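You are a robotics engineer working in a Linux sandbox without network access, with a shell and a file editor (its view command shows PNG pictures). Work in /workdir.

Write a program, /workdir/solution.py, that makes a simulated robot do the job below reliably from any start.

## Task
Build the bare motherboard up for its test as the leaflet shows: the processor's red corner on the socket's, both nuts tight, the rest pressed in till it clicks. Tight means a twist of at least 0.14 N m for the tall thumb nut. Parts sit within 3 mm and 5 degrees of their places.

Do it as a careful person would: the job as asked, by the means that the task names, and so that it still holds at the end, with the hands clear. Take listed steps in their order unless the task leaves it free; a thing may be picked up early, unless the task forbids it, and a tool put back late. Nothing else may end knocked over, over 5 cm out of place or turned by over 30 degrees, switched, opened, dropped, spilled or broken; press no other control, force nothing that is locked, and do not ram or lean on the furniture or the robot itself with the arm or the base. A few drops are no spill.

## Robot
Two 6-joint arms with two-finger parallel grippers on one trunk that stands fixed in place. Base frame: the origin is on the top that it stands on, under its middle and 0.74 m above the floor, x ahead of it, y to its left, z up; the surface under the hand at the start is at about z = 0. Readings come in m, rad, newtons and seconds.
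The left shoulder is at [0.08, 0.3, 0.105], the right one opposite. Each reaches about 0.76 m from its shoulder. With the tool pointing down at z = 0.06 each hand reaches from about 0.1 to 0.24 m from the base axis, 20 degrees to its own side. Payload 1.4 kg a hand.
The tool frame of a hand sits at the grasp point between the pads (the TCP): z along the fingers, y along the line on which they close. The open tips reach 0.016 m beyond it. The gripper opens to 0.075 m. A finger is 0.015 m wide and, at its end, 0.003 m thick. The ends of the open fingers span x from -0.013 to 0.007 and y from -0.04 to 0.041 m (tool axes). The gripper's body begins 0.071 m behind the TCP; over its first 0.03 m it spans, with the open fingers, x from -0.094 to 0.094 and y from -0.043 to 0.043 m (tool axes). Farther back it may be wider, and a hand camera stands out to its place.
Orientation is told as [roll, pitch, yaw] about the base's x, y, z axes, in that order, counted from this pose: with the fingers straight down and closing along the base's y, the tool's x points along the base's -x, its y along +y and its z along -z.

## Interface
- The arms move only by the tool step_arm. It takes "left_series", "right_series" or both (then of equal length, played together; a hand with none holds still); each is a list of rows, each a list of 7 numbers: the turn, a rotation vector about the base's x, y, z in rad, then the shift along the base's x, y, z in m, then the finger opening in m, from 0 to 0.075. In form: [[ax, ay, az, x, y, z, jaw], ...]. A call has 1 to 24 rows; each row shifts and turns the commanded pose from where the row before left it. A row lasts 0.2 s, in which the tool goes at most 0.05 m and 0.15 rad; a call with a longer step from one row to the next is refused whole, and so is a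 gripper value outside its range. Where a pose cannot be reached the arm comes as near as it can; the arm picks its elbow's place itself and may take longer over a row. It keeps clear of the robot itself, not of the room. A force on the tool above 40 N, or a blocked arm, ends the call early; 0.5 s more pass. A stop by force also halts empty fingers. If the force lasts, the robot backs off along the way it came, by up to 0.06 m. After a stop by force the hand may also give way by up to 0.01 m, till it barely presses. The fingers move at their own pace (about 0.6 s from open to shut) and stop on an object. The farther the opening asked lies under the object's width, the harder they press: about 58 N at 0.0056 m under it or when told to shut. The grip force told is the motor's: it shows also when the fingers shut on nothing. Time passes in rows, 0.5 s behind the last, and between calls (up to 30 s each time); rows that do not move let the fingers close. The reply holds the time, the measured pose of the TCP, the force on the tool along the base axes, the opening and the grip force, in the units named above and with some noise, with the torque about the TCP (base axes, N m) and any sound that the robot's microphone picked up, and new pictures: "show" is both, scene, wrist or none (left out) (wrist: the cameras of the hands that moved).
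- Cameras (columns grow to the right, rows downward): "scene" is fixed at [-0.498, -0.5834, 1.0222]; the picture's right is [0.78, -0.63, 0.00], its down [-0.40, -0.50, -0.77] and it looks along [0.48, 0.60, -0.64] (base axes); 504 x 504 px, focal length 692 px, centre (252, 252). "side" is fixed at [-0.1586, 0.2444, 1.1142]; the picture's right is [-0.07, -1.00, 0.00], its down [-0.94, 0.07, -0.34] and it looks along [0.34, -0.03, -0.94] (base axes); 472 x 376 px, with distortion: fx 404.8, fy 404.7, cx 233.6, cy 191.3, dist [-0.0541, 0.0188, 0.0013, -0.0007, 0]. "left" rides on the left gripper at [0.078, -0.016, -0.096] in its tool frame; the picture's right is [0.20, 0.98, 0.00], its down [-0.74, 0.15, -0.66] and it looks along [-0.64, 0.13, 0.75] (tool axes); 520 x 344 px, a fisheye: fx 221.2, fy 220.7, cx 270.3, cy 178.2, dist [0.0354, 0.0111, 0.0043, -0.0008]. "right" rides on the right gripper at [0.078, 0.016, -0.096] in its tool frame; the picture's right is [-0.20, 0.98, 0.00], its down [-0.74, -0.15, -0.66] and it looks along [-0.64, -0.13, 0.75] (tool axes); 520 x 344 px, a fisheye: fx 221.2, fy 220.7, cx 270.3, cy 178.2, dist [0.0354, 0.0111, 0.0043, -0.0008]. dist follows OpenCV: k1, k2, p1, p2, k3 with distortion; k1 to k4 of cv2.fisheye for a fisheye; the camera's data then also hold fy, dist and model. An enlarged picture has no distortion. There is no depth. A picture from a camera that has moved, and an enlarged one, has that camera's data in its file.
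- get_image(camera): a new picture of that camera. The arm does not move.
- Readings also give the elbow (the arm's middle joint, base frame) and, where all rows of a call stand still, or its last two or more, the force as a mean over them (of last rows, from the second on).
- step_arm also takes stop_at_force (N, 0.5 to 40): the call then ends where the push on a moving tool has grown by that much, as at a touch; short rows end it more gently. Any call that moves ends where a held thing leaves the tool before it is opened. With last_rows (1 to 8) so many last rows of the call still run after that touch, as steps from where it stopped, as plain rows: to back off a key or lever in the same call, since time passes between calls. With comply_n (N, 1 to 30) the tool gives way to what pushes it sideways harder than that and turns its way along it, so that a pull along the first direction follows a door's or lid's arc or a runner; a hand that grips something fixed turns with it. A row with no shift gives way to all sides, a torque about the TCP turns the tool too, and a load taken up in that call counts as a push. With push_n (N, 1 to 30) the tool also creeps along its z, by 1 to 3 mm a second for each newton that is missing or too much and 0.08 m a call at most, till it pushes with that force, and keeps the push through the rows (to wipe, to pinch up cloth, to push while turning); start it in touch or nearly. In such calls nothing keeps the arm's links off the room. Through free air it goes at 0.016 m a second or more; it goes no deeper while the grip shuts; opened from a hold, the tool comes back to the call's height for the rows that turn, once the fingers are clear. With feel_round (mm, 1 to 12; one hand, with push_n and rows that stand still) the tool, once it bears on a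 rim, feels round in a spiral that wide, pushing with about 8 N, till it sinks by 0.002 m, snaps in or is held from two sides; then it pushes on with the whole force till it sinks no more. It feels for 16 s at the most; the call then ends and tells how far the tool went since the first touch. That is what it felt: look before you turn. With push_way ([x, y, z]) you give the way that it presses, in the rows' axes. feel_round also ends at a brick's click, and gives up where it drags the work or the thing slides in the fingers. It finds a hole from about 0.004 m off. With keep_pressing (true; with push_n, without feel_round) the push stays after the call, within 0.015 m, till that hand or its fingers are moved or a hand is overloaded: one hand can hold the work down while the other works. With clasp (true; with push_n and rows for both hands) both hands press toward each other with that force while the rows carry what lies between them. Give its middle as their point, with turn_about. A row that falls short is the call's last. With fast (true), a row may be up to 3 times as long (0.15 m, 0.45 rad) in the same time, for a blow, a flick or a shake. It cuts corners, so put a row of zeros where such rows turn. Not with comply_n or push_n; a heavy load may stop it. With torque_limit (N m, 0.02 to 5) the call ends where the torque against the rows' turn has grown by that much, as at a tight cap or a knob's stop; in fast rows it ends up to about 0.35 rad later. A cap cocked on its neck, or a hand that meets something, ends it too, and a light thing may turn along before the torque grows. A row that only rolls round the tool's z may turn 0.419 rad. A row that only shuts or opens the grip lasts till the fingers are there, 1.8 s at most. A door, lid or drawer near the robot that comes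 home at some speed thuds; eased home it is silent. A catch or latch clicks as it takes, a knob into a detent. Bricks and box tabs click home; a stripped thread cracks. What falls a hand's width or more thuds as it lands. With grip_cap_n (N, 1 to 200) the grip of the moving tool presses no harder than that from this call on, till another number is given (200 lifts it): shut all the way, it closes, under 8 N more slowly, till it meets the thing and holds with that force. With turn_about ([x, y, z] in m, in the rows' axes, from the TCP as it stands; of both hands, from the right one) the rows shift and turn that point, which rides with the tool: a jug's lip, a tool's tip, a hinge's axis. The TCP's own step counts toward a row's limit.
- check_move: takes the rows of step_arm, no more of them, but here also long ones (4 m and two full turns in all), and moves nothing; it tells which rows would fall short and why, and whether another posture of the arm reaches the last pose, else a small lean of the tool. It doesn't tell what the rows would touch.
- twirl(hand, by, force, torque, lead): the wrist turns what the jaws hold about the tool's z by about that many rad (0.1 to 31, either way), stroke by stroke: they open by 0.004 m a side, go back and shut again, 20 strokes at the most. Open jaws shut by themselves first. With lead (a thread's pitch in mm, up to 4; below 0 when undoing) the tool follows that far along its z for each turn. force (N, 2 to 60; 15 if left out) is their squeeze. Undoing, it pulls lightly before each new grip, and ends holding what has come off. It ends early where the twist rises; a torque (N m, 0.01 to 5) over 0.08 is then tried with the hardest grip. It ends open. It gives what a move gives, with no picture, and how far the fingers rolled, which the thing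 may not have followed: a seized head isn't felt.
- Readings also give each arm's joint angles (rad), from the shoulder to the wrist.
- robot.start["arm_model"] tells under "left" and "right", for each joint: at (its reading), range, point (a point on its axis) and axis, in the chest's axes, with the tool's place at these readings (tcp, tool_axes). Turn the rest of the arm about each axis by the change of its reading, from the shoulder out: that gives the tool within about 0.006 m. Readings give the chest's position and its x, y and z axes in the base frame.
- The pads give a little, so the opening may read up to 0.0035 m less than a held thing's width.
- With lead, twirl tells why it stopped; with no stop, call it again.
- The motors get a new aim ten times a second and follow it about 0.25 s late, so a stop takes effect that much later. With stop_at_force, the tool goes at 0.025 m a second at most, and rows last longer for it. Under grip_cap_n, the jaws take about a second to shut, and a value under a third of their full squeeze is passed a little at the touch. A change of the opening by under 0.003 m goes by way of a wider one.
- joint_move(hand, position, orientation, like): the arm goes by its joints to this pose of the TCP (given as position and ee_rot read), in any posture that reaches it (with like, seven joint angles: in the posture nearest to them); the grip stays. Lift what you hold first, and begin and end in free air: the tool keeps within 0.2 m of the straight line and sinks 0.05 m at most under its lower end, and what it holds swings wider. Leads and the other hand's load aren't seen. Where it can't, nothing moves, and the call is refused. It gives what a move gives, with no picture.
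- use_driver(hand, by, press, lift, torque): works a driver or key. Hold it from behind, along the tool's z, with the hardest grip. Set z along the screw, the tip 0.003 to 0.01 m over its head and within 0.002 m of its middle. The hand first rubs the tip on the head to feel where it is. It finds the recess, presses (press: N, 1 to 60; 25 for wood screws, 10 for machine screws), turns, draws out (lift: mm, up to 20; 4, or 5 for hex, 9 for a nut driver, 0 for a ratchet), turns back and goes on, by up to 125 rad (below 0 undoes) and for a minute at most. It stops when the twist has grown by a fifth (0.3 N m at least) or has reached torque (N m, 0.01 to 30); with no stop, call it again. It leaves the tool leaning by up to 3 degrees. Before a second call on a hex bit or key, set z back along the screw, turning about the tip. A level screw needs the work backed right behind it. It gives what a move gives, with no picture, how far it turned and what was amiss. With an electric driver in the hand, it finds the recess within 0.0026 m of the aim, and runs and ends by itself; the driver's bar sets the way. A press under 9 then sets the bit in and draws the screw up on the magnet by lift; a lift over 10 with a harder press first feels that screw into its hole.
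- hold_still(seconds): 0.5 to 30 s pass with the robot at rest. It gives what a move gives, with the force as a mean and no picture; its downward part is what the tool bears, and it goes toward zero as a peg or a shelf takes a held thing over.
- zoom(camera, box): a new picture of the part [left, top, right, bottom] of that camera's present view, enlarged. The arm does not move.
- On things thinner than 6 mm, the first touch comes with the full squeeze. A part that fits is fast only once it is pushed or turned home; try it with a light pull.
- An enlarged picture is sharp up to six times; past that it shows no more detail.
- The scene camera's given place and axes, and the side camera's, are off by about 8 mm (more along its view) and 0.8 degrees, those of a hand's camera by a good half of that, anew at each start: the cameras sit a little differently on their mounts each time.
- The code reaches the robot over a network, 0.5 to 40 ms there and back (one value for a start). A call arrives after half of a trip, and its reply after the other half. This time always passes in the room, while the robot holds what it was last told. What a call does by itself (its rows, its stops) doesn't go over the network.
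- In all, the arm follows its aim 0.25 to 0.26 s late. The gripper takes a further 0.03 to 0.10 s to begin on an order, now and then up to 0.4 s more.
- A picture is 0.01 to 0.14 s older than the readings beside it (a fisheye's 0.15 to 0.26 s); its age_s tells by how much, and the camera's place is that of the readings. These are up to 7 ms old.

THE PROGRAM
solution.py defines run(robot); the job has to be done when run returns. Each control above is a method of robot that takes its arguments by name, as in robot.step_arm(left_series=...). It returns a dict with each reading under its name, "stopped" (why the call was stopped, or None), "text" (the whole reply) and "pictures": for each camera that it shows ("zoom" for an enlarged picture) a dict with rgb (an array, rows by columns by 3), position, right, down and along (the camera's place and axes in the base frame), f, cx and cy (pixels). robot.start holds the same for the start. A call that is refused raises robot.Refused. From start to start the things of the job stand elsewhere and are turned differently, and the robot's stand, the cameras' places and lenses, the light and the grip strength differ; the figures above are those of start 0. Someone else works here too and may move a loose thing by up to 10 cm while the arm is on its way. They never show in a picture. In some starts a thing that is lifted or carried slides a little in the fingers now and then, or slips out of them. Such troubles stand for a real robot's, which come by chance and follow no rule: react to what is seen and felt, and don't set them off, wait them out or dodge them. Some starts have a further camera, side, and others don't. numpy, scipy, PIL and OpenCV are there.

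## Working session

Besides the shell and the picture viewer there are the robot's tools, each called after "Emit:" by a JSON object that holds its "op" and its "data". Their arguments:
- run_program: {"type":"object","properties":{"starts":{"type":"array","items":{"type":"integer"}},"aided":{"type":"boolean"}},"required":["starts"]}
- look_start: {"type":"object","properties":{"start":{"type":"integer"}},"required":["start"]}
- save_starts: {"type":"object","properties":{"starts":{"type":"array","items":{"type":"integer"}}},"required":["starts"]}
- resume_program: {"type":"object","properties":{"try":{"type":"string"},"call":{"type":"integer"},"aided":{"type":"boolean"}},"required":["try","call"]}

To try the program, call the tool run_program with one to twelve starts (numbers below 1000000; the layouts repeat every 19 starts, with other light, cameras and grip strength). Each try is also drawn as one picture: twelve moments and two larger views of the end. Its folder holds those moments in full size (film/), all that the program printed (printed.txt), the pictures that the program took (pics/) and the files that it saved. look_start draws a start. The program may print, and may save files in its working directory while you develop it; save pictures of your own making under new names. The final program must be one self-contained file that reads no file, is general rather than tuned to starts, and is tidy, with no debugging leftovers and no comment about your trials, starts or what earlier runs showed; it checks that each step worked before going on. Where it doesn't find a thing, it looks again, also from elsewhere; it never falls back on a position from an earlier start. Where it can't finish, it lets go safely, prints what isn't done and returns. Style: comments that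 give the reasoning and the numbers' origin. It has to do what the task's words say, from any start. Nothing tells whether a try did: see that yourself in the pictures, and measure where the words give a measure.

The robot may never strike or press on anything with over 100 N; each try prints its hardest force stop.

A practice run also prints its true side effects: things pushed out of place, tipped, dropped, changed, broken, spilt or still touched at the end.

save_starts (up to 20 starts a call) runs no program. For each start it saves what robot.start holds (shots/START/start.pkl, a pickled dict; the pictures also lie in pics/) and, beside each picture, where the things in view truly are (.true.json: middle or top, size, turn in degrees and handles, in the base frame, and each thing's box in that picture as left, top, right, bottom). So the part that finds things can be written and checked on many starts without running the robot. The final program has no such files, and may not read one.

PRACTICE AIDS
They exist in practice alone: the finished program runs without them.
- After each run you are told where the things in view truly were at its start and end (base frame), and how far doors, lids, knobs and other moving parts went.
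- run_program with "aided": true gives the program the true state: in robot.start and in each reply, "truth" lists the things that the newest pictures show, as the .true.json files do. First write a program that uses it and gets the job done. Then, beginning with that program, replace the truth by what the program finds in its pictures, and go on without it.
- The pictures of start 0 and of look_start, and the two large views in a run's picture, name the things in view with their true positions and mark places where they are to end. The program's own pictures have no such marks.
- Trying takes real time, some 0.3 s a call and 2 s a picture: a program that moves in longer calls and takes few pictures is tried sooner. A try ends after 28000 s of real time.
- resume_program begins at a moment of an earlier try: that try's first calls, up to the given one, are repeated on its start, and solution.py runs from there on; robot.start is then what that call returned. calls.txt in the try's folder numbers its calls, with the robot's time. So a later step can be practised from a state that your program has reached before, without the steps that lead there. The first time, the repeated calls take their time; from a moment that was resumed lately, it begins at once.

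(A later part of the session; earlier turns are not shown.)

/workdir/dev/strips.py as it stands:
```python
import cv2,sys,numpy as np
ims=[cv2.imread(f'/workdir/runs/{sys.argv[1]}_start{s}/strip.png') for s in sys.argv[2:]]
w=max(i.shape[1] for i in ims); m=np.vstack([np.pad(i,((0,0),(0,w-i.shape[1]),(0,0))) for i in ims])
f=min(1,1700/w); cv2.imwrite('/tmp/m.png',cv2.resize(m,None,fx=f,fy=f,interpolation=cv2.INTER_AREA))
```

Emit:
{"op": "run_program", "data": {"starts": [20,21,22,27,28,30,32,36,37,137,128,110], "aided": true}}

```text
start 20: the program ran to its end; ended at 2086 s after 1587 calls; force stops 0; side effects: none; picture: runs/018_start20/film.png
truly, at the start (base frame, m): test processor middle [0.215, -0.103, 0.027], turned -90.0 degrees; socket frame middle [0.283, -0.193, 0.023], turned -90.0 degrees; heat sink cooler middle [0.36, -0.193, 0.028], turned -90.0 degrees; tall thumb nut middle [0.15, 0.087, 0.019], turned -119.0 degrees; tall thumb nut middle [0.16, -0.157, 0.019], turned -167.0 degrees; clip-on fan middle [0.157, -0.269, 0.015], turned 171.0 degrees; silver memory stick middle [0.469, -0.17, 0.031], turned -90.0 degrees; silver memory stick middle [0.427, -0.17, 0.031], turned -90.0 degrees; graphics card middle [0.467, 0.116, 0.018], turned 89.0 degrees; network card middle [0.45, 0.409, 0.014], turned -90.0 degrees; square heat sink middle [0.326, 0.427, 0.015], turned 82.0 degrees; long heat sink middle [0.284, 0.363, 0.023], turned -17.0 degrees; boot stick middle [0.445, 0.247, 0.035], turned -90.0 degrees; buzzer middle [0.398, -0.083, 0.024], turned 163.0 degrees; start button plug middle [0.115, 0.238, 0.013], turned 113.0 degrees; blue staff t-shirt middle [0.327, -0.415, 0.044], its own corners (two of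 the hem, then the upper outer ends) [[0.233, -0.423, 0.003], [0.337, -0.397, 0.002], [0.246, -0.544, 0.012], [0.258, -0.356, 0.001]], the middle of its top edge [0.437, -0.447, 0.005], 12% lying open
truly, at the end (base frame, m): test processor middle [0.336, 0.035, 0.038], turned -90.0 degrees; socket frame middle [0.335, 0.035, 0.036], turned -90.0 degrees; heat sink cooler middle [0.335, 0.035, 0.057], turned -90.0 degrees; tall thumb nut middle [0.336, 0.079, 0.065], turned 55.0 degrees; tall thumb nut middle [0.336, -0.009, 0.065], turned -28.0 degrees; clip-on fan middle [0.335, 0.035, 0.076], turned -90.0 degrees; silver memory stick middle [0.255, 0.035, 0.05], turned -90.0 degrees; silver memory stick middle [0.278, 0.035, 0.05], turned -90.0 degrees; graphics card middle [0.356, 0.139, 0.068], turned -90.0 degrees; network card middle [0.384, 0.175, 0.062], turned -90.0 degrees; square heat sink middle [0.262, 0.161, 0.041], turned -90.0 degrees; long heat sink middle [0.385, 0.035, 0.044], turned -90.0 degrees; boot stick middle [0.308, 0.11, 0.054], turned 90.0 degrees; start button plug middle [0.312, 0.176, 0.046], turned 90.0 degrees; blue staff t-shirt middle [0.327, -0.415, 0.044], its own corners (two of the hem, then the upper outer ends) [[0.233, -0.423, 0.003], [0.337, -0.397, 0.002], [0.246, -0.544, 0.012], [0.258, -0.356, 0.001]], the middle of its top edge [0.437, -0.447, 0.005], 12% lying open; test stand motherboard middle [0.33, 0.075, 0.034], turned -90.0 degrees

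start 21: the program ran to its end; ended at 2285 s after 1852 calls; force stops 0; side effects: none; picture: runs/018_start21/film.png
truly, at the start (base frame, m): test processor middle [0.215, -0.103, 0.027], turned -90.0 degrees; socket frame middle [0.283, -0.193, 0.023], turned -90.0 degrees; heat sink cooler middle [0.36, -0.193, 0.028], turned -90.0 degrees; tall thumb nut middle [0.156, -0.225, 0.019], turned 145.0 degrees; tall thumb nut middle [0.092, 0.176, 0.007], turned 80.0 degrees; clip-on fan middle [0.148, -0.104, 0.014], turned -143.0 degrees; silver memory stick middle [0.469, -0.17, 0.031], turned -90.0 degrees; silver memory stick middle [0.427, -0.17, 0.031], turned -90.0 degrees; graphics card middle [0.398, 0.473, 0.01], turned -120.0 degrees; network card middle [0.465, 0.144, 0.017], turned -180.0 degrees; square heat sink middle [0.278, 0.316, 0.021], turned 0.0 degrees; long heat sink middle [0.182, 0.382, 0.023], turned 98.0 degrees; boot stick middle [0.445, 0.247, 0.035], turned -90.0 degrees; buzzer middle [0.167, 0.018, 0.012], turned 41.0 degrees; start button plug middle [0.26, 0.407, 0.025], turned 94.0 degrees; blue staff t-shirt middle [0.327, -0.415, 0.044], its own corners (two of the hem, then the upper outer ends) [[0.233, -0.423, 0.003], [0.337, -0.397, 0.002], [0.246, -0.544, 0.012], [0.258, -0.356, 0.001]], the middle of its top edge [0.437, -0.447, 0.005], 12% lying open
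truly, at the end (base frame, m): test processor middle [0.336, 0.035, 0.038], turned -90.0 degrees; socket frame middle [0.335, 0.034, 0.036], turned -90.0 degrees; heat sink cooler middle [0.335, 0.035, 0.057], turned -90.0 degrees; tall thumb nut middle [0.336, 0.079, 0.065], turned -88.0 degrees; tall thumb nut middle [0.336, -0.009, 0.065], turned -92.0 degrees; clip-on fan middle [0.335, 0.035, 0.076], turned -90.0 degrees; silver memory stick middle [0.255, 0.035, 0.05], turned -90.0 degrees; silver memory stick middle [0.278, 0.035, 0.05], turned -90.0 degrees; graphics card middle [0.357, 0.139, 0.068], turned -90.0 degrees; network card middle [0.385, 0.175, 0.062], turned -90.0 degrees; square heat sink middle [0.262, 0.161, 0.041], turned -91.0 degrees; long heat sink middle [0.385, 0.035, 0.044], turned -90.0 degrees; boot stick middle [0.308, 0.109, 0.054], turned -90.0 degrees; buzzer middle [0.252, 0.125, 0.044], turned -90.0 degrees; start button plug middle [0.312, 0.176, 0.045], turned -90.0 degrees; blue staff t-shirt middle [0.327, -0.415, 0.044], its own corners (two of the hem, then the upper outer ends) [[0.233, -0.423, 0.003], [0.337, -0.397, 0.002], [0.246, -0.544, 0.012], [0.258, -0.356, 0.001]], the middle of its top edge [0.437, -0.447, 0.005], 12% lying open

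start 22: the program ran to its end; ended at 2178 s after 1672 calls; force stops 0; side effects: none; picture: runs/018_start22/film.png
truly, at the start (base frame, m): test processor middle [0.215, -0.103, 0.027], turned -90.0 degrees; socket frame middle [0.283, -0.193, 0.023], turned -90.0 degrees; heat sink cooler middle [0.152, -0.198, 0.019], turned 109.0 degrees; tall thumb nut middle [0.17, 0.093, 0.019], turned -115.0 degrees; tall thumb nut middle [0.165, -0.004, 0.019], turned -145.0 degrees; clip-on fan middle [0.532, -0.189, 0.008], turned -134.0 degrees; silver memory stick middle [0.469, -0.17, 0.031], turned -90.0 degrees; silver memory stick middle [0.427, -0.17, 0.031], turned -90.0 degrees; graphics card middle [0.327, 0.462, 0.01], turned -54.0 degrees; network card middle [0.478, 0.094, 0.016], turned 90.0 degrees; square heat sink middle [0.155, 0.159, 0.016], turned -4.0 degrees; long heat sink middle [0.155, 0.221, 0.018], turned 171.0 degrees; boot stick middle [0.445, 0.247, 0.035], turned -90.0 degrees; buzzer middle [0.24, 0.333, 0.024], turned -102.0 degrees; start button plug middle [0.37, 0.314, 0.025], turned 171.0 degrees; blue staff t-shirt middle [0.327, -0.415, 0.044], its own corners (two of the hem, then the upper outer ends) [[0.233, -0.423, 0.003], [0.337, -0.397, 0.002], [0.246, -0.544, 0.012], [0.258, -0.356, 0.001]], the middle of its top edge [0.437, -0.447, 0.005], 12% lying open
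truly, at the end (base frame, m): test processor middle [0.335, 0.035, 0.038], turned -90.0 degrees; socket frame middle [0.335, 0.035, 0.036], turned -90.0 degrees; heat sink cooler middle [0.335, 0.035, 0.057], turned 90.0 degrees; tall thumb nut middle [0.336, -0.009, 0.066], turned 156.0 degrees; tall thumb nut middle [0.336, 0.079, 0.065], turned -34.0 degrees; clip-on fan middle [0.335, 0.035, 0.076], turned 0.0 degrees; silver memory stick middle [0.255, 0.035, 0.05], turned -90.0 degrees; silver memory stick middle [0.278, 0.035, 0.05], turned -90.0 degrees; graphics card middle [0.356, 0.139, 0.068], turned -90.0 degrees; network card middle [0.384, 0.175, 0.062], turned -90.0 degrees; square heat sink middle [0.262, 0.161, 0.041], turned -90.0 degrees; long heat sink middle [0.385, 0.035, 0.044], turned -90.0 degrees; boot stick middle [0.308, 0.11, 0.054], turned 91.0 degrees; buzzer middle [0.252, 0.125, 0.044], turned -91.0 degrees; start button plug middle [0.312, 0.176, 0.045], turned 90.0 degrees; blue staff t-shirt middle [0.327, -0.415, 0.044], its own corners (two of the hem, then the upper outer ends) [[0.233, -0.423, 0.003], [0.337, -0.397, 0.002], [0.246, -0.544, 0.012], [0.258, -0.356, 0.001]], the middle of its top edge [0.437, -0.447, 0.005], 12% lying open

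start 27: the program ran to its end; ended at 2185 s after 1723 calls; force stops 0; side effects: none; picture: runs/018_start27/film.png
truly, at the start (base frame, m): test processor middle [0.215, -0.103, 0.027], turned -90.0 degrees; socket frame middle [0.283, -0.193, 0.023], turned -90.0 degrees; heat sink cooler middle [0.36, -0.193, 0.028], turned -90.0 degrees; tall thumb nut middle [0.321, -0.275, 0.019], turned 36.0 degrees; tall thumb nut middle [0.186, 0.068, 0.031], turned -110.0 degrees; clip-on fan middle [0.186, -0.28, 0.016], turned 162.0 degrees; silver memory stick middle [0.469, -0.17, 0.031], turned -90.0 degrees; silver memory stick middle [0.427, -0.17, 0.031], turned -90.0 degrees; graphics card middle [0.318, 0.287, 0.023], turned -161.0 degrees; network card middle [0.497, 0.349, 0.016], turned 162.0 degrees; square heat sink middle [0.14, 0.294, 0.009], turned 104.0 degrees; long heat sink middle [0.351, 0.423, 0.021], turned -97.0 degrees; boot stick middle [0.445, 0.247, 0.035], turned -90.0 degrees; start button plug middle [0.169, 0.005, 0.013], turned 131.0 degrees; blue staff t-shirt middle [0.327, -0.415, 0.044], its own corners (two of the hem, then the upper outer ends) [[0.233, -0.423, 0.003], [0.337, -0.397, 0.002], [0.246, -0.544, 0.012], [0.258, -0.356, 0.001]], the middle of its top edge [0.437, -0.447, 0.005], 12% lying open; test stand motherboard middle [0.33, 0.075, 0.034], turned -90.0 degrees
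truly, at the end (base frame, m): socket frame middle [0.335, 0.036, 0.036], turned -90.0 degrees; heat sink cooler middle [0.335, 0.035, 0.056], turned -90.0 degrees; tall thumb nut middle [0.336, 0.079, 0.065], turned -78.0 degrees; tall thumb nut middle [0.336, -0.009, 0.065], turned -20.0 degrees; clip-on fan middle [0.335, 0.035, 0.076], turned -90.0 degrees; silver memory stick middle [0.255, 0.035, 0.05], turned -90.0 degrees; silver memory stick middle [0.278, 0.035, 0.05], turned -90.0 degrees; graphics card middle [0.357, 0.139, 0.068], turned -90.0 degrees; network card middle [0.385, 0.174, 0.062], turned -90.0 degrees; square heat sink middle [0.262, 0.161, 0.041], turned -90.0 degrees; long heat sink middle [0.385, 0.035, 0.044], turned 90.0 degrees; boot stick middle [0.308, 0.111, 0.054], turned -91.0 degrees; blue staff t-shirt middle [0.327, -0.415, 0.044], its own corners (two of the hem, then the upper outer ends) [[0.233, -0.423, 0.003], [0.337, -0.397, 0.002], [0.246, -0.544, 0.012], [0.258, -0.356, 0.001]], the middle of its top edge [0.437, -0.447, 0.005], 12% lying open; test stand motherboard middle [0.33, 0.075, 0.034], turned -90.0 degrees; green job board middle [0.335, 0.075, 0.021], turned -90.0 degrees; motherboard leaflet middle [0.62, 0.025, 0.133], turned -91.0 degrees

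start 28: the program ran to its end; ended at 1876 s after 1392 calls; force stops 1, the hardest at 40 N; side effects: none; picture: runs/018_start28/film.png
truly, at the start (base frame, m): test processor middle [0.215, 0.097, 0.027], turned -90.0 degrees; socket frame middle [0.283, 0.007, 0.023], turned -90.0 degrees; heat sink cooler middle [0.36, 0.007, 0.028], turned -90.0 degrees; tall thumb nut middle [0.18, 0.177, 0.031], turned 50.0 degrees; tall thumb nut middle [0.188, 0.028, 0.031], turned -28.0 degrees; clip-on fan middle [0.191, -0.044, 0.02], turned -175.0 degrees; silver memory stick middle [0.469, 0.03, 0.031], turned -90.0 degrees; silver memory stick middle [0.427, 0.03, 0.031], turned -90.0 degrees; graphics card middle [0.17, 0.553, 0.014], turned 0.0 degrees; network card middle [0.147, 0.44, 0.005], turned -98.0 degrees; square heat sink middle [0.196, 0.308, 0.021], turned -168.0 degrees; long heat sink middle [0.308, 0.639, 0.017], turned 94.0 degrees; boot stick middle [0.445, 0.447, 0.035], turned -90.0 degrees; buzzer middle [0.141, 0.33, 0.012], turned -18.0 degrees; start button plug middle [0.492, 0.47, 0.025], turned 90.0 degrees; test stand motherboard middle [0.33, 0.275, 0.034], turned -90.0 degrees
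truly, at the end (base frame, m): test processor middle [0.336, 0.235, 0.038], turned -90.0 degrees; socket frame middle [0.336, 0.235, 0.036], turned 90.0 degrees; heat sink cooler middle [0.337, 0.236, 0.056], turned -90.0 degrees; tall thumb nut middle [0.336, 0.191, 0.065], turned 34.0 degrees; tall thumb nut middle [0.336, 0.279, 0.065], turned -51.0 degrees; clip-on fan middle [0.337, 0.236, 0.076], turned -90.0 degrees; silver memory stick middle [0.255, 0.235, 0.05], turned -90.0 degrees; silver memory stick middle [0.278, 0.235, 0.05], turned -90.0 degrees; graphics card middle [0.356, 0.339, 0.068], turned -90.0 degrees; network card middle [0.385, 0.376, 0.062], turned -90.0 degrees; square heat sink middle [0.262, 0.361, 0.041], turned -90.0 degrees; long heat sink middle [0.385, 0.235, 0.044], turned -90.0 degrees; boot stick middle [0.308, 0.312, 0.054], turned 90.0 degrees; buzzer middle [0.252, 0.325, 0.044], turned 90.0 degrees; start button plug middle [0.312, 0.376, 0.045], turned 89.0 degrees; blue staff t-shirt middle [0.327, -0.216, 0.044], its own corners (two of the hem, then the upper outer ends) [[0.233, -0.223, 0.003], [0.337, -0.197, 0.002], [0.246, -0.344, 0.012], [0.258, -0.156, 0.001]], the middle of its top edge [0.437, -0.247, 0.005], 12% lying open

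start 30: the program ran to its end; ended at 1957 s after 1561 calls; force stops 0; side effects: none; picture: runs/018_start30/film.png
truly, at the start (base frame, m): test processor middle [0.215, -0.203, 0.027], turned -90.0 degrees; socket frame middle [0.283, -0.293, 0.023], turned -90.0 degrees; heat sink cooler middle [0.36, -0.293, 0.028], turned -90.0 degrees; tall thumb nut middle [0.487, -0.039, 0.031], turned 47.0 degrees; tall thumb nut middle [0.393, -0.171, 0.031], turned -40.0 degrees; clip-on fan middle [0.157, -0.153, 0.015], turned 121.0 degrees; silver memory stick middle [0.469, -0.27, 0.031], turned -90.0 degrees; silver memory stick middle [0.427, -0.27, 0.031], turned -90.0 degrees; graphics card middle [0.342, 0.353, 0.012], turned -103.0 degrees; network card middle [0.203, 0.352, 0.005], turned -169.0 degrees; square heat sink middle [0.523, 0.226, 0.009], turned 38.0 degrees; long heat sink middle [0.161, 0.228, 0.011], turned -77.0 degrees; boot stick middle [0.445, 0.147, 0.035], turned -90.0 degrees; buzzer middle [0.349, -0.167, 0.024], turned -2.0 degrees; start button plug middle [0.433, 0.347, 0.013], turned 144.0 degrees; blue staff t-shirt middle [0.327, -0.515, 0.044], its own corners (two of the hem, then the upper outer ends) [[0.233, -0.523, 0.003], [0.337, -0.497, 0.002], [0.246, -0.644, 0.012], [0.258, -0.456, 0.001]], the middle of its top edge [0.437, -0.547, 0.005], 12% lying open
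truly, at the end (base frame, m): socket frame middle [0.335, -0.064, 0.036], turned 90.0 degrees; heat sink cooler middle [0.336, -0.066, 0.057], turned -90.0 degrees; tall thumb nut middle [0.336, -0.021, 0.066], turned 4.0 degrees; tall thumb nut middle [0.336, -0.109, 0.065], turned 112.0 degrees; clip-on fan middle [0.336, -0.066, 0.076], turned 90.0 degrees; silver memory stick middle [0.255, -0.065, 0.05], turned -90.0 degrees; silver memory stick middle [0.278, -0.065, 0.05], turned -90.0 degrees; graphics card middle [0.357, 0.039, 0.068], turned -90.0 degrees; network card middle [0.385, 0.075, 0.062], turned -90.0 degrees; square heat sink middle [0.262, 0.061, 0.041], turned -90.0 degrees; long heat sink middle [0.385, -0.065, 0.044], turned -90.0 degrees; boot stick middle [0.308, 0.011, 0.054], turned -90.0 degrees; buzzer middle [0.252, 0.025, 0.044], turned 90.0 degrees; start button plug middle [0.312, 0.076, 0.045], turned 90.0 degrees; blue staff t-shirt middle [0.327, -0.515, 0.044], its own corners (two of the hem, then the upper outer ends) [[0.233, -0.523, 0.003], [0.337, -0.497, 0.002], [0.246, -0.644, 0.012], [0.258, -0.456, 0.001]], the middle of its top edge [0.437, -0.547, 0.005], 12% lying open; test stand motherboard middle [0.33, -0.025, 0.034], turned -90.0 degrees

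start 32: the program ran to its end; ended at 2043 s after 1544 calls; force stops 1, the hardest at 40 N; side effects: none; picture: runs/018_start32/film.png
truly, at the start (base frame, m): test processor middle [0.215, -0.203, 0.027], turned -90.0 degrees; socket frame middle [0.283, -0.293, 0.023], turned -90.0 degrees; heat sink cooler middle [0.36, -0.293, 0.028], turned -90.0 degrees; tall thumb nut middle [0.156, -0.047, 0.019], turned 88.0 degrees; tall thumb nut middle [0.506, -0.319, 0.019], turned 174.0 degrees; clip-on fan middle [0.146, -0.342, 0.008], turned -172.0 degrees; silver memory stick middle [0.469, -0.27, 0.031], turned -90.0 degrees; silver memory stick middle [0.427, -0.27, 0.031], turned -90.0 degrees; graphics card middle [0.459, 0.341, 0.018], turned 90.0 degrees; network card middle [0.355, 0.233, 0.018], turned 37.0 degrees; square heat sink middle [0.161, 0.268, 0.015], turned 177.0 degrees; long heat sink middle [0.143, 0.097, 0.011], turned -20.0 degrees; boot stick middle [0.445, 0.147, 0.035], turned -90.0 degrees; buzzer middle [0.207, 0.309, 0.024], turned -127.0 degrees; start button plug middle [0.269, 0.136, 0.025], turned -153.0 degrees; blue staff t-shirt middle [0.327, -0.515, 0.044], its own corners (two of the hem, then the upper outer ends) [[0.233, -0.523, 0.003], [0.337, -0.497, 0.002], [0.246, -0.644, 0.012], [0.258, -0.456, 0.001]], the middle of its top edge [0.437, -0.547, 0.005], 12% lying open
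truly, at the end (base frame, m): test processor middle [0.336, -0.065, 0.038], turned -90.0 degrees; socket frame middle [0.335, -0.065, 0.036], turned 90.0 degrees; heat sink cooler middle [0.336, -0.066, 0.056], turned -90.0 degrees; tall thumb nut middle [0.336, -0.021, 0.065], turned -122.0 degrees; tall thumb nut middle [0.336, -0.109, 0.065], turned -1.0 degrees; clip-on fan middle [0.146, -0.342, 0.008], turned -172.0 degrees; silver memory stick middle [0.255, -0.065, 0.05], turned -90.0 degrees; silver memory stick middle [0.278, -0.065, 0.05], turned -90.0 degrees; graphics card middle [0.356, 0.039, 0.068], turned -90.0 degrees; network card middle [0.384, 0.075, 0.062], turned -90.0 degrees; square heat sink middle [0.262, 0.061, 0.041], turned -90.0 degrees; long heat sink middle [0.385, -0.065, 0.044], turned 90.0 degrees; boot stick middle [0.308, 0.01, 0.054], turned -91.0 degrees; buzzer middle [0.252, 0.025, 0.044], turned -90.0 degrees; start button plug middle [0.312, 0.076, 0.045], turned 90.0 degrees; blue staff t-shirt middle [0.327, -0.515, 0.044], its own corners (two of the hem, then the upper outer ends) [[0.233, -0.523, 0.003], [0.337, -0.497, 0.002], [0.246, -0.644, 0.012], [0.258, -0.456, 0.001]], the middle of its top edge [0.437, -0.547, 0.005], 12% lying open
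FAILED fitting the fan

start 36: the program ran to its end; ended at 2016 s after 1526 calls; force stops 0; side effects: none; picture: runs/018_start36/film.png
truly, at the start (base frame, m): test processor middle [0.215, -0.053, 0.027], turned -90.0 degrees; socket frame middle [0.283, -0.143, 0.023], turned -90.0 degrees; heat sink cooler middle [0.36, -0.143, 0.028], turned -90.0 degrees; tall thumb nut middle [0.122, -0.07, 0.019], turned -123.0 degrees; tall thumb nut middle [0.453, -0.028, 0.031], turned -162.0 degrees; clip-on fan middle [0.149, -0.166, 0.014], turned -104.0 degrees; silver memory stick middle [0.469, -0.12, 0.031], turned -90.0 degrees; silver memory stick middle [0.427, -0.12, 0.031], turned -90.0 degrees; graphics card middle [0.254, 0.459, 0.022], turned 92.0 degrees; network card middle [0.424, 0.487, 0.01], turned -72.0 degrees; square heat sink middle [0.279, 0.327, 0.021], turned 25.0 degrees; long heat sink middle [0.137, 0.293, 0.011], turned 77.0 degrees; boot stick middle [0.445, 0.297, 0.035], turned -90.0 degrees; buzzer middle [0.181, 0.036, 0.024], turned -98.0 degrees; start button plug middle [0.42, 0.32, 0.025], turned -76.0 degrees; blue staff t-shirt middle [0.327, -0.367, 0.043], its own corners (two of the hem, then the upper outer ends) [[0.233, -0.373, 0.003], [0.337, -0.347, 0.002], [0.248, -0.496, 0.012], [0.258, -0.306, 0.001]], the middle of its top edge [0.437, -0.397, 0.005], 12% lying open
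truly, at the end (base frame, m): test processor middle [0.336, 0.086, 0.038], turned -90.0 degrees; socket frame middle [0.335, 0.085, 0.036], turned -90.0 degrees; heat sink cooler middle [0.336, 0.085, 0.056], turned -90.0 degrees; tall thumb nut middle [0.336, 0.041, 0.064], turned 12.0 degrees; tall thumb nut middle [0.336, 0.129, 0.065], turned -54.0 degrees; clip-on fan middle [0.336, 0.085, 0.076], turned -90.0 degrees; silver memory stick middle [0.255, 0.085, 0.05], turned -90.0 degrees; silver memory stick middle [0.278, 0.085, 0.05], turned -90.0 degrees; graphics card middle [0.357, 0.189, 0.068], turned -90.0 degrees; network card middle [0.385, 0.225, 0.062], turned -90.0 degrees; square heat sink middle [0.262, 0.211, 0.041], turned 90.0 degrees; long heat sink middle [0.385, 0.085, 0.044], turned 90.0 degrees; boot stick middle [0.308, 0.16, 0.054], turned 90.0 degrees; buzzer middle [0.252, 0.175, 0.044], turned -91.0 degrees; start button plug middle [0.312, 0.226, 0.046], turned -90.0 degrees; blue staff t-shirt middle [0.327, -0.366, 0.042], its own corners (two of the hem, then the upper outer ends) [[0.233, -0.373, 0.003], [0.337, -0.347, 0.002], [0.248, -0.496, 0.012], [0.258, -0.306, 0.001]], the middle of its top edge [0.437, -0.397, 0.005], 12% lying open

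start 37: the program ran to its end; ended at 2002 s after 1557 calls; force stops 0; side effects: none; picture: runs/018_start37/film.png
truly, at the start (base frame, m): test processor middle [0.215, -0.103, 0.027], turned -90.0 degrees; socket frame middle [0.283, -0.193, 0.023], turned -90.0 degrees; heat sink cooler middle [0.36, -0.193, 0.028], turned -90.0 degrees; tall thumb nut middle [0.534, -0.223, 0.019], turned 106.0 degrees; tall thumb nut middle [0.135, 0.136, 0.019], turned 1.0 degrees; clip-on fan middle [0.13, -0.084, 0.008], turned -90.0 degrees; silver memory stick middle [0.469, -0.17, 0.031], turned -90.0 degrees; silver memory stick middle [0.427, -0.17, 0.031], turned -90.0 degrees; graphics card middle [0.431, 0.444, 0.012], turned -116.0 degrees; network card middle [0.223, 0.446, 0.011], turned -94.0 degrees; square heat sink middle [0.186, 0.406, 0.021], turned -168.0 degrees; long heat sink middle [0.151, 0.09, 0.017], turned -9.0 degrees; boot stick middle [0.445, 0.247, 0.035], turned -90.0 degrees; buzzer middle [0.179, 0.222, 0.024], turned -95.0 degrees; start button plug middle [0.475, -0.016, 0.025], turned -160.0 degrees; blue staff t-shirt middle [0.327, -0.415, 0.044], its own corners (two of the hem, then the upper outer ends) [[0.233, -0.423, 0.003], [0.337, -0.397, 0.002], [0.246, -0.544, 0.012], [0.258, -0.356, 0.001]], the middle of its top edge [0.437, -0.447, 0.005], 12% lying open
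truly, at the end (base frame, m): test processor middle [0.335, 0.035, 0.038], turned -90.0 degrees; socket frame middle [0.335, 0.036, 0.036], turned -90.0 degrees; heat sink cooler middle [0.335, 0.035, 0.057], turned -90.0 degrees; tall thumb nut middle [0.336, 0.079, 0.065], turned -30.0 degrees; tall thumb nut middle [0.336, -0.009, 0.065], turned 148.0 degrees; clip-on fan middle [0.335, 0.035, 0.076], turned -90.0 degrees; silver memory stick middle [0.255, 0.035, 0.05], turned -90.0 degrees; silver memory stick middle [0.278, 0.035, 0.05], turned -90.0 degrees; graphics card middle [0.356, 0.14, 0.068], turned -90.0 degrees; network card middle [0.385, 0.175, 0.062], turned -90.0 degrees; square heat sink middle [0.262, 0.161, 0.041], turned 90.0 degrees; long heat sink middle [0.385, 0.035, 0.044], turned -90.0 degrees; boot stick middle [0.308, 0.11, 0.055], turned 91.0 degrees; buzzer middle [0.252, 0.125, 0.044], turned 89.0 degrees; start button plug middle [0.312, 0.176, 0.045], turned -90.0 degrees; blue staff t-shirt middle [0.327, -0.415, 0.044], its own corners (two of the hem, then the upper outer ends) [[0.233, -0.423, 0.003], [0.337, -0.397, 0.002], [0.246, -0.544, 0.012], [0.258, -0.356, 0.001]], the middle of its top edge [0.437, -0.447, 0.005], 12% lying open

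start 137: the program ran to its end; ended at 39 s after 34 calls; force stops 0; side effects: staff tee is still touched; picture: runs/018_start137/film.png
truly, at the start (base frame, m): test processor middle [0.215, -0.003, 0.027], turned -90.0 degrees; socket frame middle [0.283, -0.093, 0.023], turned -90.0 degrees; heat sink cooler middle [0.147, -0.133, 0.016], turned -88.0 degrees; tall thumb nut middle [0.357, -0.192, 0.019], turned -128.0 degrees; tall thumb nut middle [0.149, 0.076, 0.019], turned -130.0 degrees; clip-on fan middle [0.144, -0.014, 0.014], turned 144.0 degrees; silver memory stick middle [0.469, -0.07, 0.031], turned -90.0 degrees; silver memory stick middle [0.427, -0.07, 0.031], turned -90.0 degrees; graphics card middle [0.214, 0.377, 0.018], turned 0.0 degrees; network card middle [0.331, 0.562, 0.004], turned -65.0 degrees; square heat sink middle [0.166, 0.5, 0.017], turned -140.0 degrees; long heat sink middle [0.249, 0.55, 0.011], turned -165.0 degrees; boot stick middle [0.445, 0.347, 0.035], turned -90.0 degrees; buzzer middle [0.186, 0.241, 0.024], turned 85.0 degrees; start button plug middle [0.252, 0.48, 0.025], turned -122.0 degrees; blue staff t-shirt middle [0.343, -0.323, 0.041], its own corners (two of the hem, then the upper outer ends) [[0.232, -0.323, 0.002], [0.338, -0.297, 0.002], [0.253, -0.448, 0.013], [0.257, -0.256, 0.001]], the middle of its top edge [0.439, -0.349, 0.004], 13% lying open
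truly, at the end (base frame, m): test processor middle [0.215, -0.003, 0.027], turned -90.0 degrees; socket frame middle [0.283, -0.093, 0.023], turned -90.0 degrees; heat sink cooler middle [0.147, -0.133, 0.016], turned -88.0 degrees; tall thumb nut middle [0.149, 0.076, 0.019], turned -130.0 degrees; clip-on fan middle [0.144, -0.014, 0.014], turned 144.0 degrees; silver memory stick middle [0.469, -0.07, 0.031], turned -90.0 degrees; silver memory stick middle [0.427, -0.07, 0.031], turned -90.0 degrees; graphics card middle [0.214, 0.377, 0.018], turned 0.0 degrees; network card middle [0.331, 0.562, 0.004], turned -65.0 degrees; square heat sink middle [0.166, 0.5, 0.017], turned -140.0 degrees; long heat sink middle [0.249, 0.55, 0.011], turned -165.0 degrees; boot stick middle [0.445, 0.347, 0.035], turned -90.0 degrees; buzzer middle [0.186, 0.241, 0.024], turned 85.0 degrees; start button plug middle [0.252, 0.48, 0.025], turned -122.0 degrees; blue staff t-shirt middle [0.346, -0.326, 0.056], its own corners (two of the hem, then the upper outer ends) [[0.251, -0.297, 0.002], [0.344, -0.296, 0.002], [0.253, -0.443, 0.013], [0.265, -0.236, 0.001]], the middle of its top edge [0.445, -0.355, 0.003], 12% lying open; test stand motherboard middle [0.33, 0.175, 0.034], turned -90.0 degrees

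start 128: the program ran to its end; ended at 41 s after 30 calls; force stops 1, the hardest at 40 N; side effects: staff tee was pushed out of place; staff tee is still touched; picture: runs/018_start128/film.png
truly, at the start (base frame, m): test processor middle [0.215, -0.003, 0.027], turned -90.0 degrees; socket frame middle [0.283, -0.093, 0.023], turned -90.0 degrees; heat sink cooler middle [0.36, -0.093, 0.028], turned -90.0 degrees; tall thumb nut middle [0.116, -0.028, 0.019], turned 18.0 degrees; tall thumb nut middle [0.177, 0.066, 0.031], turned 10.0 degrees; clip-on fan middle [0.182, -0.129, 0.02], turned -132.0 degrees; silver memory stick middle [0.469, -0.07, 0.031], turned -90.0 degrees; silver memory stick middle [0.427, -0.07, 0.031], turned -90.0 degrees; graphics card middle [0.434, 0.53, 0.014], turned -90.0 degrees; network card middle [0.155, 0.477, 0.013], turned -162.0 degrees; square heat sink middle [0.312, 0.488, 0.021], turned 16.0 degrees; long heat sink middle [0.321, 0.556, 0.011], turned -88.0 degrees; boot stick middle [0.445, 0.347, 0.035], turned -90.0 degrees; buzzer middle [0.381, 0.442, 0.024], turned -23.0 degrees; start button plug middle [0.314, 0.389, 0.025], turned 81.0 degrees; blue staff t-shirt middle [0.345, -0.324, 0.041], its own corners (two of the hem, then the upper outer ends) [[0.232, -0.323, 0.002], [0.339, -0.296, 0.002], [0.254, -0.448, 0.013], [0.257, -0.255, 0.001]], the middle of its top edge [0.439, -0.349, 0.003], 13% lying open
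truly, at the end (base frame, m): test processor middle [0.215, -0.003, 0.027], turned -90.0 degrees; socket frame middle [0.283, -0.093, 0.023], turned -90.0 degrees; heat sink cooler middle [0.36, -0.093, 0.028], turned -90.0 degrees; tall thumb nut middle [0.116, -0.028, 0.019], turned 18.0 degrees; tall thumb nut middle [0.177, 0.066, 0.031], turned 10.0 degrees; clip-on fan middle [0.182, -0.129, 0.02], turned -132.0 degrees; silver memory stick middle [0.469, -0.07, 0.031], turned -90.0 degrees; silver memory stick middle [0.427, -0.07, 0.031], turned -90.0 degrees; graphics card middle [0.434, 0.53, 0.014], turned -90.0 degrees; network card middle [0.155, 0.477, 0.013], turned -162.0 degrees; square heat sink middle [0.312, 0.488, 0.021], turned 16.0 degrees; long heat sink middle [0.321, 0.556, 0.011], turned -88.0 degrees; boot stick middle [0.445, 0.347, 0.035], turned -90.0 degrees; buzzer middle [0.381, 0.442, 0.024], turned -23.0 degrees; start button plug middle [0.314, 0.389, 0.025], turned 81.0 degrees; blue staff t-shirt middle [0.336, -0.289, 0.054], its own corners (two of the hem, then the upper outer ends) [[0.234, -0.277, 0.002], [0.327, -0.28, 0.002], [0.283, -0.45, 0.013], [0.25, -0.23, 0.001]], the middle of its top edge [0.432, -0.301, 0.003], 13% lying open

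start 110: the program ran to its end; ended at 33 s after 23 calls; force stops 3, the hardest at 46 N; side effects: staff tee is still touched; picture: runs/018_start110/film.png
truly, at the start (base frame, m): test processor middle [0.215, -0.003, 0.027], turned -90.0 degrees; socket frame middle [0.283, -0.093, 0.023], turned -90.0 degrees; heat sink cooler middle [0.125, -0.108, 0.016], turned -62.0 degrees; tall thumb nut middle [0.389, -0.064, 0.031], turned 168.0 degrees; tall thumb nut middle [0.318, 0.023, 0.031], turned -166.0 degrees; clip-on fan middle [0.123, 0.012, 0.008], turned 37.0 degrees; silver memory stick middle [0.469, -0.07, 0.031], turned -90.0 degrees; silver memory stick middle [0.427, -0.07, 0.031], turned -90.0 degrees; graphics card middle [0.168, 0.393, 0.017], turned -12.0 degrees; network card middle [0.454, 0.25, 0.02], turned 142.0 degrees; square heat sink middle [0.46, 0.427, 0.021], turned 155.0 degrees; long heat sink middle [0.166, 0.244, 0.02], turned -166.0 degrees; boot stick middle [0.445, 0.347, 0.035], turned -90.0 degrees; buzzer middle [0.349, 0.534, 0.012], turned -40.0 degrees; blue staff t-shirt middle [0.346, -0.323, 0.041], its own corners (two of the hem, then the upper outer ends) [[0.232, -0.323, 0.002], [0.339, -0.296, 0.002], [0.254, -0.448, 0.013], [0.257, -0.255, 0.001]], the middle of its top edge [0.44, -0.349, 0.003], 13% lying open; test stand motherboard middle [0.33, 0.175, 0.034], turned -90.0 degrees
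truly, at the end (base frame, m): test processor middle [0.215, -0.003, 0.027], turned -90.0 degrees; socket frame middle [0.283, -0.093, 0.023], turned -90.0 degrees; heat sink cooler middle [0.125, -0.108, 0.016], turned -62.0 degrees; tall thumb nut middle [0.389, -0.064, 0.031], turned 168.0 degrees; tall thumb nut middle [0.318, 0.023, 0.031], turned -166.0 degrees; clip-on fan middle [0.123, 0.012, 0.008], turned 37.0 degrees; silver memory stick middle [0.469, -0.07, 0.031], turned -90.0 degrees; silver memory stick middle [0.427, -0.07, 0.031], turned -90.0 degrees; graphics card middle [0.168, 0.393, 0.017], turned -12.0 degrees; network card middle [0.454, 0.25, 0.02], turned 142.0 degrees; square heat sink middle [0.46, 0.427, 0.021], turned 155.0 degrees; long heat sink middle [0.166, 0.244, 0.02], turned -166.0 degrees; boot stick middle [0.445, 0.347, 0.035], turned -90.0 degrees; buzzer middle [0.349, 0.534, 0.012], turned -40.0 degrees; start button plug middle [0.154, 0.504, 0.013], turned 166.0 degrees; blue staff t-shirt middle [0.36, -0.312, 0.048], its own corners (two of the hem, then the upper outer ends) [[0.273, -0.254, 0.002], [0.344, -0.295, 0.001], [0.257, -0.445, 0.014], [0.297, -0.186, 0.001]], the middle of its top edge [0.445, -0.345, 0.003], 14% lying open
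```

```bash
cd /workdir; cat dev/sum.sh; for s in 20 21 22 27 28 30 32 36 37; do echo == $s; grep -E "TROUBLE|FAILED|CRASH|REFUSED|rough|lay |stopped|thud|NO " runs/018_start$s/log.txt | cut -c1-170 | head -32; done
```

```text
#!/bin/bash
# summary of troubles of a run
for d in /workdir/runs/$(printf %03d $1)_*; do echo "== $(basename $d) $(tail -1 $d/log.txt | cut -c1-60)"; grep -E "TROUBLE|CRASH|FAILED|thud|crack" $d/log.txt | awk '{k=$0; sub(/^[^ ]+ [^ ]+ [^ ]+ /,"",k); sub(/TROUBLE /,"",k); sub(/fitting the /,"",k); if(k==p){n++} else {if(p!="")print "  " f, p, (n>1?"x" n:""); p=k; n=1; f=$1}} END{if(p!="")print "  " f, p, (n>1?"x" n:"")}' | cut -c1-130; done
== 20
#1077 t1427 c105 NO PLAN [0 0] [124 112]
#1077 t1427 c107 rough 3.23 right 163 0.99 6.0 [-0.5  0.2 -0.1  0.1 -0.5  0.6  0.3] 0.46
#1087 t1445 c107 TROUBLE fitting the fan something keeps the fingers from it
#1098 t1461 c113 NO PLAN [0 0] [124 112]
#1098 t1461 c116 rough 3.03 right 167 1.25 6.0 [-0.3  0.5 -0.2 -0.3 -1.  -0.4 -0.1] 0.43
#1108 t1479 c116 lay 0.86 [ -87.7 -266.1   18.3] 0.0
== 21
#542 t748 c88 NO PLAN [0 0] [ 84 108]
#542 t748 c90 rough 2.0 right 93 3.78 10.5 [-0.2  0.5  0.3  0.3 -0.5 -1.  -0. ] 0.14
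#551 t773 c90 TROUBLE setting a nut on something keeps the fingers from it
#565 t791 c94 NO PLAN [0 0] [ 84 108]
#565 t791 c96 rough 1.91 right 226 3.32 12.0 [-0.3 -0.6  0.1 -0.5 -0.2 -0.5  1. ] 0.2
#575 t809 c96 TROUBLE setting a nut on something keeps the fingers from it
#1731 t2131 c154 NO PLAN [0 0] [28  5]
#1731 t2131 c157 rough 2.99 left 176 2.42 6.0 [-0.  -1.  -0.3 -0.3  0.3  0.6  0.9] 0.2
#1740 t2148 c158 lay 2.66 [-184.     9.3   13.6] 0.0
#1779 t2191 c160   > step_arm {} stopped in row 9 (right hand): the held thing left the tool; the commanded pose is now the measured one
#1779 t2191 c160 TROUBLE fitting the network card stopped in row 9 (right hand): the held thing left the tool; the commanded pose is now the measured one
== 22
#346 t496 c70 TROUBLE fitting the cooler something keeps the fingers from it
#1144 t1514 c101 NO PLAN [0 0] [116 120]
#1144 t1514 c104 rough 1.59 right 150 4.39 9.0 [ 0.2  1.   0.2 -0.1 -0.1  0.3  0.2] 0.05
#1159 t1539 c105 lay -0.15 [-217.7 -142.     0.1] 0.0
#1606 t2083 c155 TROUBLE fitting the network card out of the right arm's reach
== 27
#192 t293 c63 NO PLAN [0 0] [48 30]
#192 t293 c65 rough 3.6 left 71 1.8 7.5 [ 0.4  0.7  0.  -0.5 -0.6 -0.7 -0.3] 1.58
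#203 t310 c66 lay 0.19 [-128.3  407.6    0.1] 0.0
#1584 t1986 c162 NO PLAN [0 0] [28  3]
#1584 t1986 c163 rough 4.68 left 308 1.45 4.5 [ 0.4  0.9  0.5  0.1 -0.3 -0.2  0.5] 1.1
#1589 t1998 c163 TROUBLE fitting the network card something keeps the fingers from it
#1597 t2011 c167 NO PLAN [0 0] [28  3]
#1597 t2011 c168 rough 4.26 left 304 2.26 4.5 [ 0.4 -0.6  0.9  0.1  0.7  0.3  0.9] 0.3
#1609 t2030 c169 lay 2.62 [-85.3 426.8  21.9] 0.0
#1623 t2046 c172 NO PLAN [0 0] [28  3]
#1623 t2046 c173 rough 3.26 left 302 2.72 4.5 [-0.2  0.3  0.4 -1.  -0.3 -0.9  0.3] 0.1
#1634 t2063 c174 lay 1.52 [-106.8  450.2    3.6] 0.0
#1692 t2146 c182   > step_arm {} stopped in row 11 (right hand): the arm was blocked; the commanded pose is now the measured one
#1692 t2146 c182 TROUBLE fitting the network card stopped in row 11 (right hand): the arm was blocked; the commanded pose is now the measured one
== 28
#1052 t1444 c114   > step_arm {} stopped in row 4 (left hand): the force on the tool passed its limit at 40 N (the readings are from after the stop); the commanded pose i
#1052 t1444 c114 TROUBLE fitting the start button stopped in row 4 (left hand): the force on the tool passed its limit at 40 N (the readings are from after the stop); the
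#1290 t1738 c142 NO PLAN [0 0] [28  0]
#1290 t1738 c144 rough 3.94 left 287 0.41 6.0 [ 0.   0.6 -0.2  0.4  0.3  0.  -1. ] 0.14
#1300 t1755 c145 lay 1.57 [-115.4  198.1   15.9] 0.0
== 30
== 32
#978 t1296 c101 NO PLAN [0 0] [ 88 160]
#978 t1296 c104 rough 2.57 right 332 2.64 7.5 [-0.1 -0.4 -0.1 -0.9 -0.6 -1.   0.5] 0.66
#986 t1312 c104 TROUBLE fitting the fan something keeps the fingers from it
#997 t1328 c109 NO PLAN [0 0] [ 88 160]
#997 t1328 c112 rough 2.77 right 326 2.01 7.5 [ 0.   1.  -0.2 -0.1  0.6 -0.3  0.6] 0.73
#1008 t1344 c112 TROUBLE fitting the fan something keeps the fingers from it
#1019 t1360 c117 NO PLAN [0 0] [ 88 160]
#1019 t1360 c119 rough 2.76 right 179 1.68 7.5 [-0.1  0.9 -0.2  0.1  0.1  0.   0.4] 0.63
#1026 t1372 c119 TROUBLE fitting the fan something keeps the fingers from it
#1037 t1388 c125 NO PLAN [0 0] [ 88 160]
#1037 t1388 c127 rough 2.61 right 322 2.52 6.0 [-0.2  0.8 -0.2 -0.9  0.5 -1.   0.9] 0.59
#1045 t1403 c128 TROUBLE fitting the fan something keeps the fingers from it
#1056 t1420 c133 NO PLAN [0 0] [ 88 160]
#1056 t1420 c135 rough 2.81 right 307 1.98 6.0 [-0.   0.8 -0.2 -0.3 -0.8 -0.8  0.2] 0.57
#1066 t1440 c136 TROUBLE fitting the fan something keeps the fingers from it
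#1077 t1455 c141 NO PLAN [0 0] [ 88 160]
#1077 t1455 c143 rough 2.6 right 167 4.05 6.0 [-0.  -0.4 -0.2  0.  -0.  -0.6  0.8] 0.6
#1085 t1469 c143 TROUBLE fitting the fan something keeps the fingers from it
#1096 t1485 c148 NO PLAN [0 0] [ 88 160]
#1096 t1485 c150 rough 2.91 right 163 2.04 6.0 [-0.3 -0.3  0.1 -0.6  0.3 -1.  -0.5] 0.77
#1106 t1501 c150 TROUBLE fitting the fan something keeps the fingers from it
#1118 t1516 c155 NO PLAN [0 0] [ 88 160]
#1118 t1516 c158 rough 2.68 right 173 2.17 7.5 [-0.1  0.9 -0.2 -1.  -0.1 -0.2  1. ] 0.69
#1126 t1530 c158 TROUBLE fitting the fan something keeps the fingers from it
#1136 t1546 c164 NO PLAN [0 0] [ 88 160]
#1136 t1546 c166 rough 3.78 right 324 1.17 4.5 [-0.3  1.   0.   0.9 -0.9  1.  -0.4] 0.73
#1145 t1567 c167 TROUBLE fitting the fan something keeps the fingers from it
#1157 t1582 c172 NO PLAN [0 0] [ 88 160]
#1157 t1582 c174 rough 2.71 right 204 2.43 7.5 [-0.   0.9 -0.2 -0.  -0.9  0.4  0.8] 0.63
#1165 t1596 c174 TROUBLE fitting the fan something keeps the fingers from it
#1165 t1596 c174 FAILED fitting the fan
#1356 t1814 c196   > step_arm {'grip_cap_n': 200} stopped in row 1 (left hand): the force on the tool passed its limit at 40 N (the readings are from after the stop); the
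== 36
#1431 t1888 c157 NO PLAN [0 0] [28  0]
#1431 t1888 c158 rough 2.07 left 371 3.82 10.5 [-0.2 -1.   0.  -0.5 -0.8 -0.2  0.9] 0.06
#1443 t1905 c159 lay 2.06 [-147.8  390.     0.8] 0.0
== 37
#248 t373 c56 TROUBLE fitting the processor it has slipped out of the fingers
```

```bash
cd /workdir; for s in 137 128 110; do echo == $s; cut -c1-190 runs/018_start$s/log.txt | sed 's/\[array.*//; s/^#[0-9]* t[0-9]* c[0-9]*//; s/  */ /g'; done; python3 dev/strips.py 018 137 128 110
```

```text
== 137
 at R [ 389.7 -341.4 255.2] [1.5, -7.8, 0.1] L [ 384.8 -298.7 183.8] [-1.4, 8.4, -0.1] 6.5 
 8 R [ 311.1 -368.9 214. ] [7.2, 12.4, -4.4] L [ 367.8 -257.5 174.1] [-7.2, -14.6, 3.5] 5.3 
 10 R [ 311.2 -375.6 218.1] [11.6, 19.3, -5.5] L [ 366.6 -253.9 178.5] [-10.0, -24.8, 5.5] 5.3 
 > step_arm {} right hand out of reach, approached as far as the arm can: row 1 (row 1: joint 4 at its end (1 is at the shoulder); short by 0.009 m and 0.0 rad)
 12 R [ 311.2 -375.5 218.3] [10.4, 23.3, -7.2] L [ 367.1 -252.2 179.3] [-12.2, -24.4, 5.4] 5.3 
 > step_arm {} right hand out of reach, approached as far as the arm can: row 2 (row 2: joint 4 at its end (1 is at the shoulder); short by 0.004 m and 0.07 rad)
 > step_arm {} right hand out of reach, approached as far as the arm can: row 4 (row 4: joint 6 at its end (1 is at the shoulder); short by 0.007 m and 0.14 rad)
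 roll R [ 321.9 -379.2 219.5] [9.4, 29.2, -10.6] L [ 371.4 -252.4 180. ] [-10.6, -27.2, 7.6] 5.3 
 > step_arm {} right hand out of reach, approached as far as the arm can: row 1 (row 1: joint 4 at its end (1 is at the shoulder); short by 0.001 m and 0.07 rad)
 pitch R [ 316.1 -377.2 221.2] [13.8, 23.4, -7.6] L [ 371.6 -250. 181. ] [-11.4, -24.3, 6.2] 5.3 
 > step_arm {} right hand out of reach, approached as far as the arm can: row 1 (row 1: joint 4 at its end (1 is at the shoulder); short by 0.003 m and 0.07 rad)
 > step_arm {} right hand out of reach, approached as far as the arm can: row 4 (row 4: joint 6 at its end (1 is at the shoulder); short by 0.006 m and 0.14 rad)
 roll R [ 321.8 -380.2 218.8] [6.6, 26.4, -10.8] L [ 370.6 -251.2 181.1] [-9.5, -24.3, 4.4] 5.3 
 > step_arm {} right hand out of reach, approached as far as the arm can: row 1 (row 1: joint 4 at its end (1 is at the shoulder); short by 0.031 m and 0.087 rad) | stopped in ro
 14 R [ 323.3 -369.2 221.9] [2.1, 3.3, -0.4] L [ 363.3 -259.1 192.4] [-1.1, -3.8, 1.5] 5.3 
 end R [ 321.1 -375.1 216.3] [0.6, 0.6, -1.6] L [ 412.7 -160.4 207.6] [5.7, -4.4, -0.6] 60.1 
== 128
 at R [ 392.4 -345.3 256.6] [0.5, -8.5, -0.3] L [ 388.5 -298.1 186.9] [0.0, 8.8, 1.0] 4.6 
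 6 R [ 364.2 -340.3 231.8] [-9.4, 15.7, -5.7] L [ 325.3 -235.2 201.4] [8.7, -18.2, 0.5] 4.3 
 r1.6 R [ 375.7 -333.7 251.3] [-16.4, 21.8, -12.6] L [ 339.3 -230. 220.1] [12.5, -18.2, 2.3] 4.3 
 r0.0 R [ 366.1 -343. 232.4] [-3.1, 12.1, 2.3] L [ 325.2 -235.1 205. ] [6.6, -14.2, 0.3] 4.3 
 r-1.6 R [ 364.8 -325.7 223.3] [-3.6, 17.7, 3.4] L [ 321.5 -236.5 200.3] [8.4, -17.3, 0.7] 4.3 
 r0.0 R [ 364.1 -344.4 230.9] [-7.9, 12.6, -4.7] L [ 321.7 -236.6 201.2] [6.7, -14.5, 1.7] 4.3 
 > step_arm {} stopped in row 4 (right hand): the force on the tool passed its limit at 40 N (the readings are from after the stop); the commanded pose is now the measured one
 9 R [ 371.3 -301.3 238.4] [0.1, 2.4, 2.0] L [ 317.2 -202.8 219.6] [2.6, -2.7, 0.2] 4.3 
 > step_arm {} right hand out of reach, approached as far as the arm can: row 2 (row 2: joint 4 at its end (1 is at the shoulder); short by 0.007 m and 0.14 rad)
 r1.6 R [ 367.8 -304.5 233.6] [-3.0, 5.1, 0.1] L [ 317.1 -202.8 217.3] [3.4, -4.1, -0.2] 4.3 
 r0.0 R [ 369.9 -303.3 234.1] [0.6, 2.6, 1.5] L [ 316.9 -202.5 216.7] [2.0, -5.1, 0.3] 4.3 
 r-1.6 R [ 355.4 -295.5 231.9] [0.9, 6.6, 3.2] L [ 313.9 -204.7 211.2] [2.3, -6.0, -0.5] 4.3 
 r0.0 R [ 368.7 -304.2 234.4] [-5.9, 5.0, -4.2] L [ 313.7 -204.8 211. ] [1.4, -4.6, 0.8] 4.3 
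 end R [ 368.5 -320.5 228. ] [0.7, 0.9, 0.0] L [ 263.8 -118.1 239.7] [3.2, -3.7, -0.2] 59.7 
== 110
 at R [ 381.1 -336.5 251.2] [0.4, -4.5, 0.8] L [ 384.1 -299.4 174. ] [-0.5, 6.0, -0.1] 6.9 
 > step_arm {'fast': True} right hand out of reach, approached as far as the arm can: row 2 (row 2: joint 4 at its end (1 is at the shoulder); short by 0.004 m and 0.0 rad)
 j10 R [ 309.7 -378.3 211.8] [13.1, 32.7, -13.4] L [ 358.3 -261.3 176.4] [-6.3, -30.2, 5.4] 6.4 
 > step_arm {'fast': True} right hand out of reach, approached as far as the arm can: row 2 (row 2: joint 4 at its end (1 is at the shoulder); short by 0.024 m and 0.0 rad) | sto
 j14 R [ 314.7 -388.2 216.7] [4.5, 6.4, -1.9] L [ 354.5 -270.2 188.1] [-2.9, -2.5, 0.9] 6.2 
 > step_arm {'fast': True} right hand out of reach, approached as far as the arm can: row 2 (row 2: joint 4 at its end (1 is at the shoulder); short by 0.062 m and 0.0 rad) | sto
 j18 R [ 313.8 -366.1 207.5] [2.1, 2.6, -2.0] L [ 368.4 -246.2 176.2] [1.4, -6.8, -0.7] 5.3 
 > step_arm {'fast': True} right hand out of reach, approached as far as the arm can: row 2 (row 2: joint 4 at its end (1 is at the shoulder); short by 0.038 m and 0.0 rad) | sto
 j22 R [ 315.4 -373.9 211.8] [3.3, 9.7, -4.1] L [ 369.2 -246.5 188.1] [-4.9, -3.0, 1.7] 5.5 
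 end R [ 328.6 -370.4 184.9] [-0.3, 1.3, -1.0] L [ 409.2 -193.5 201.4] [6.8, -5.6, -1.0] 60.5 
```

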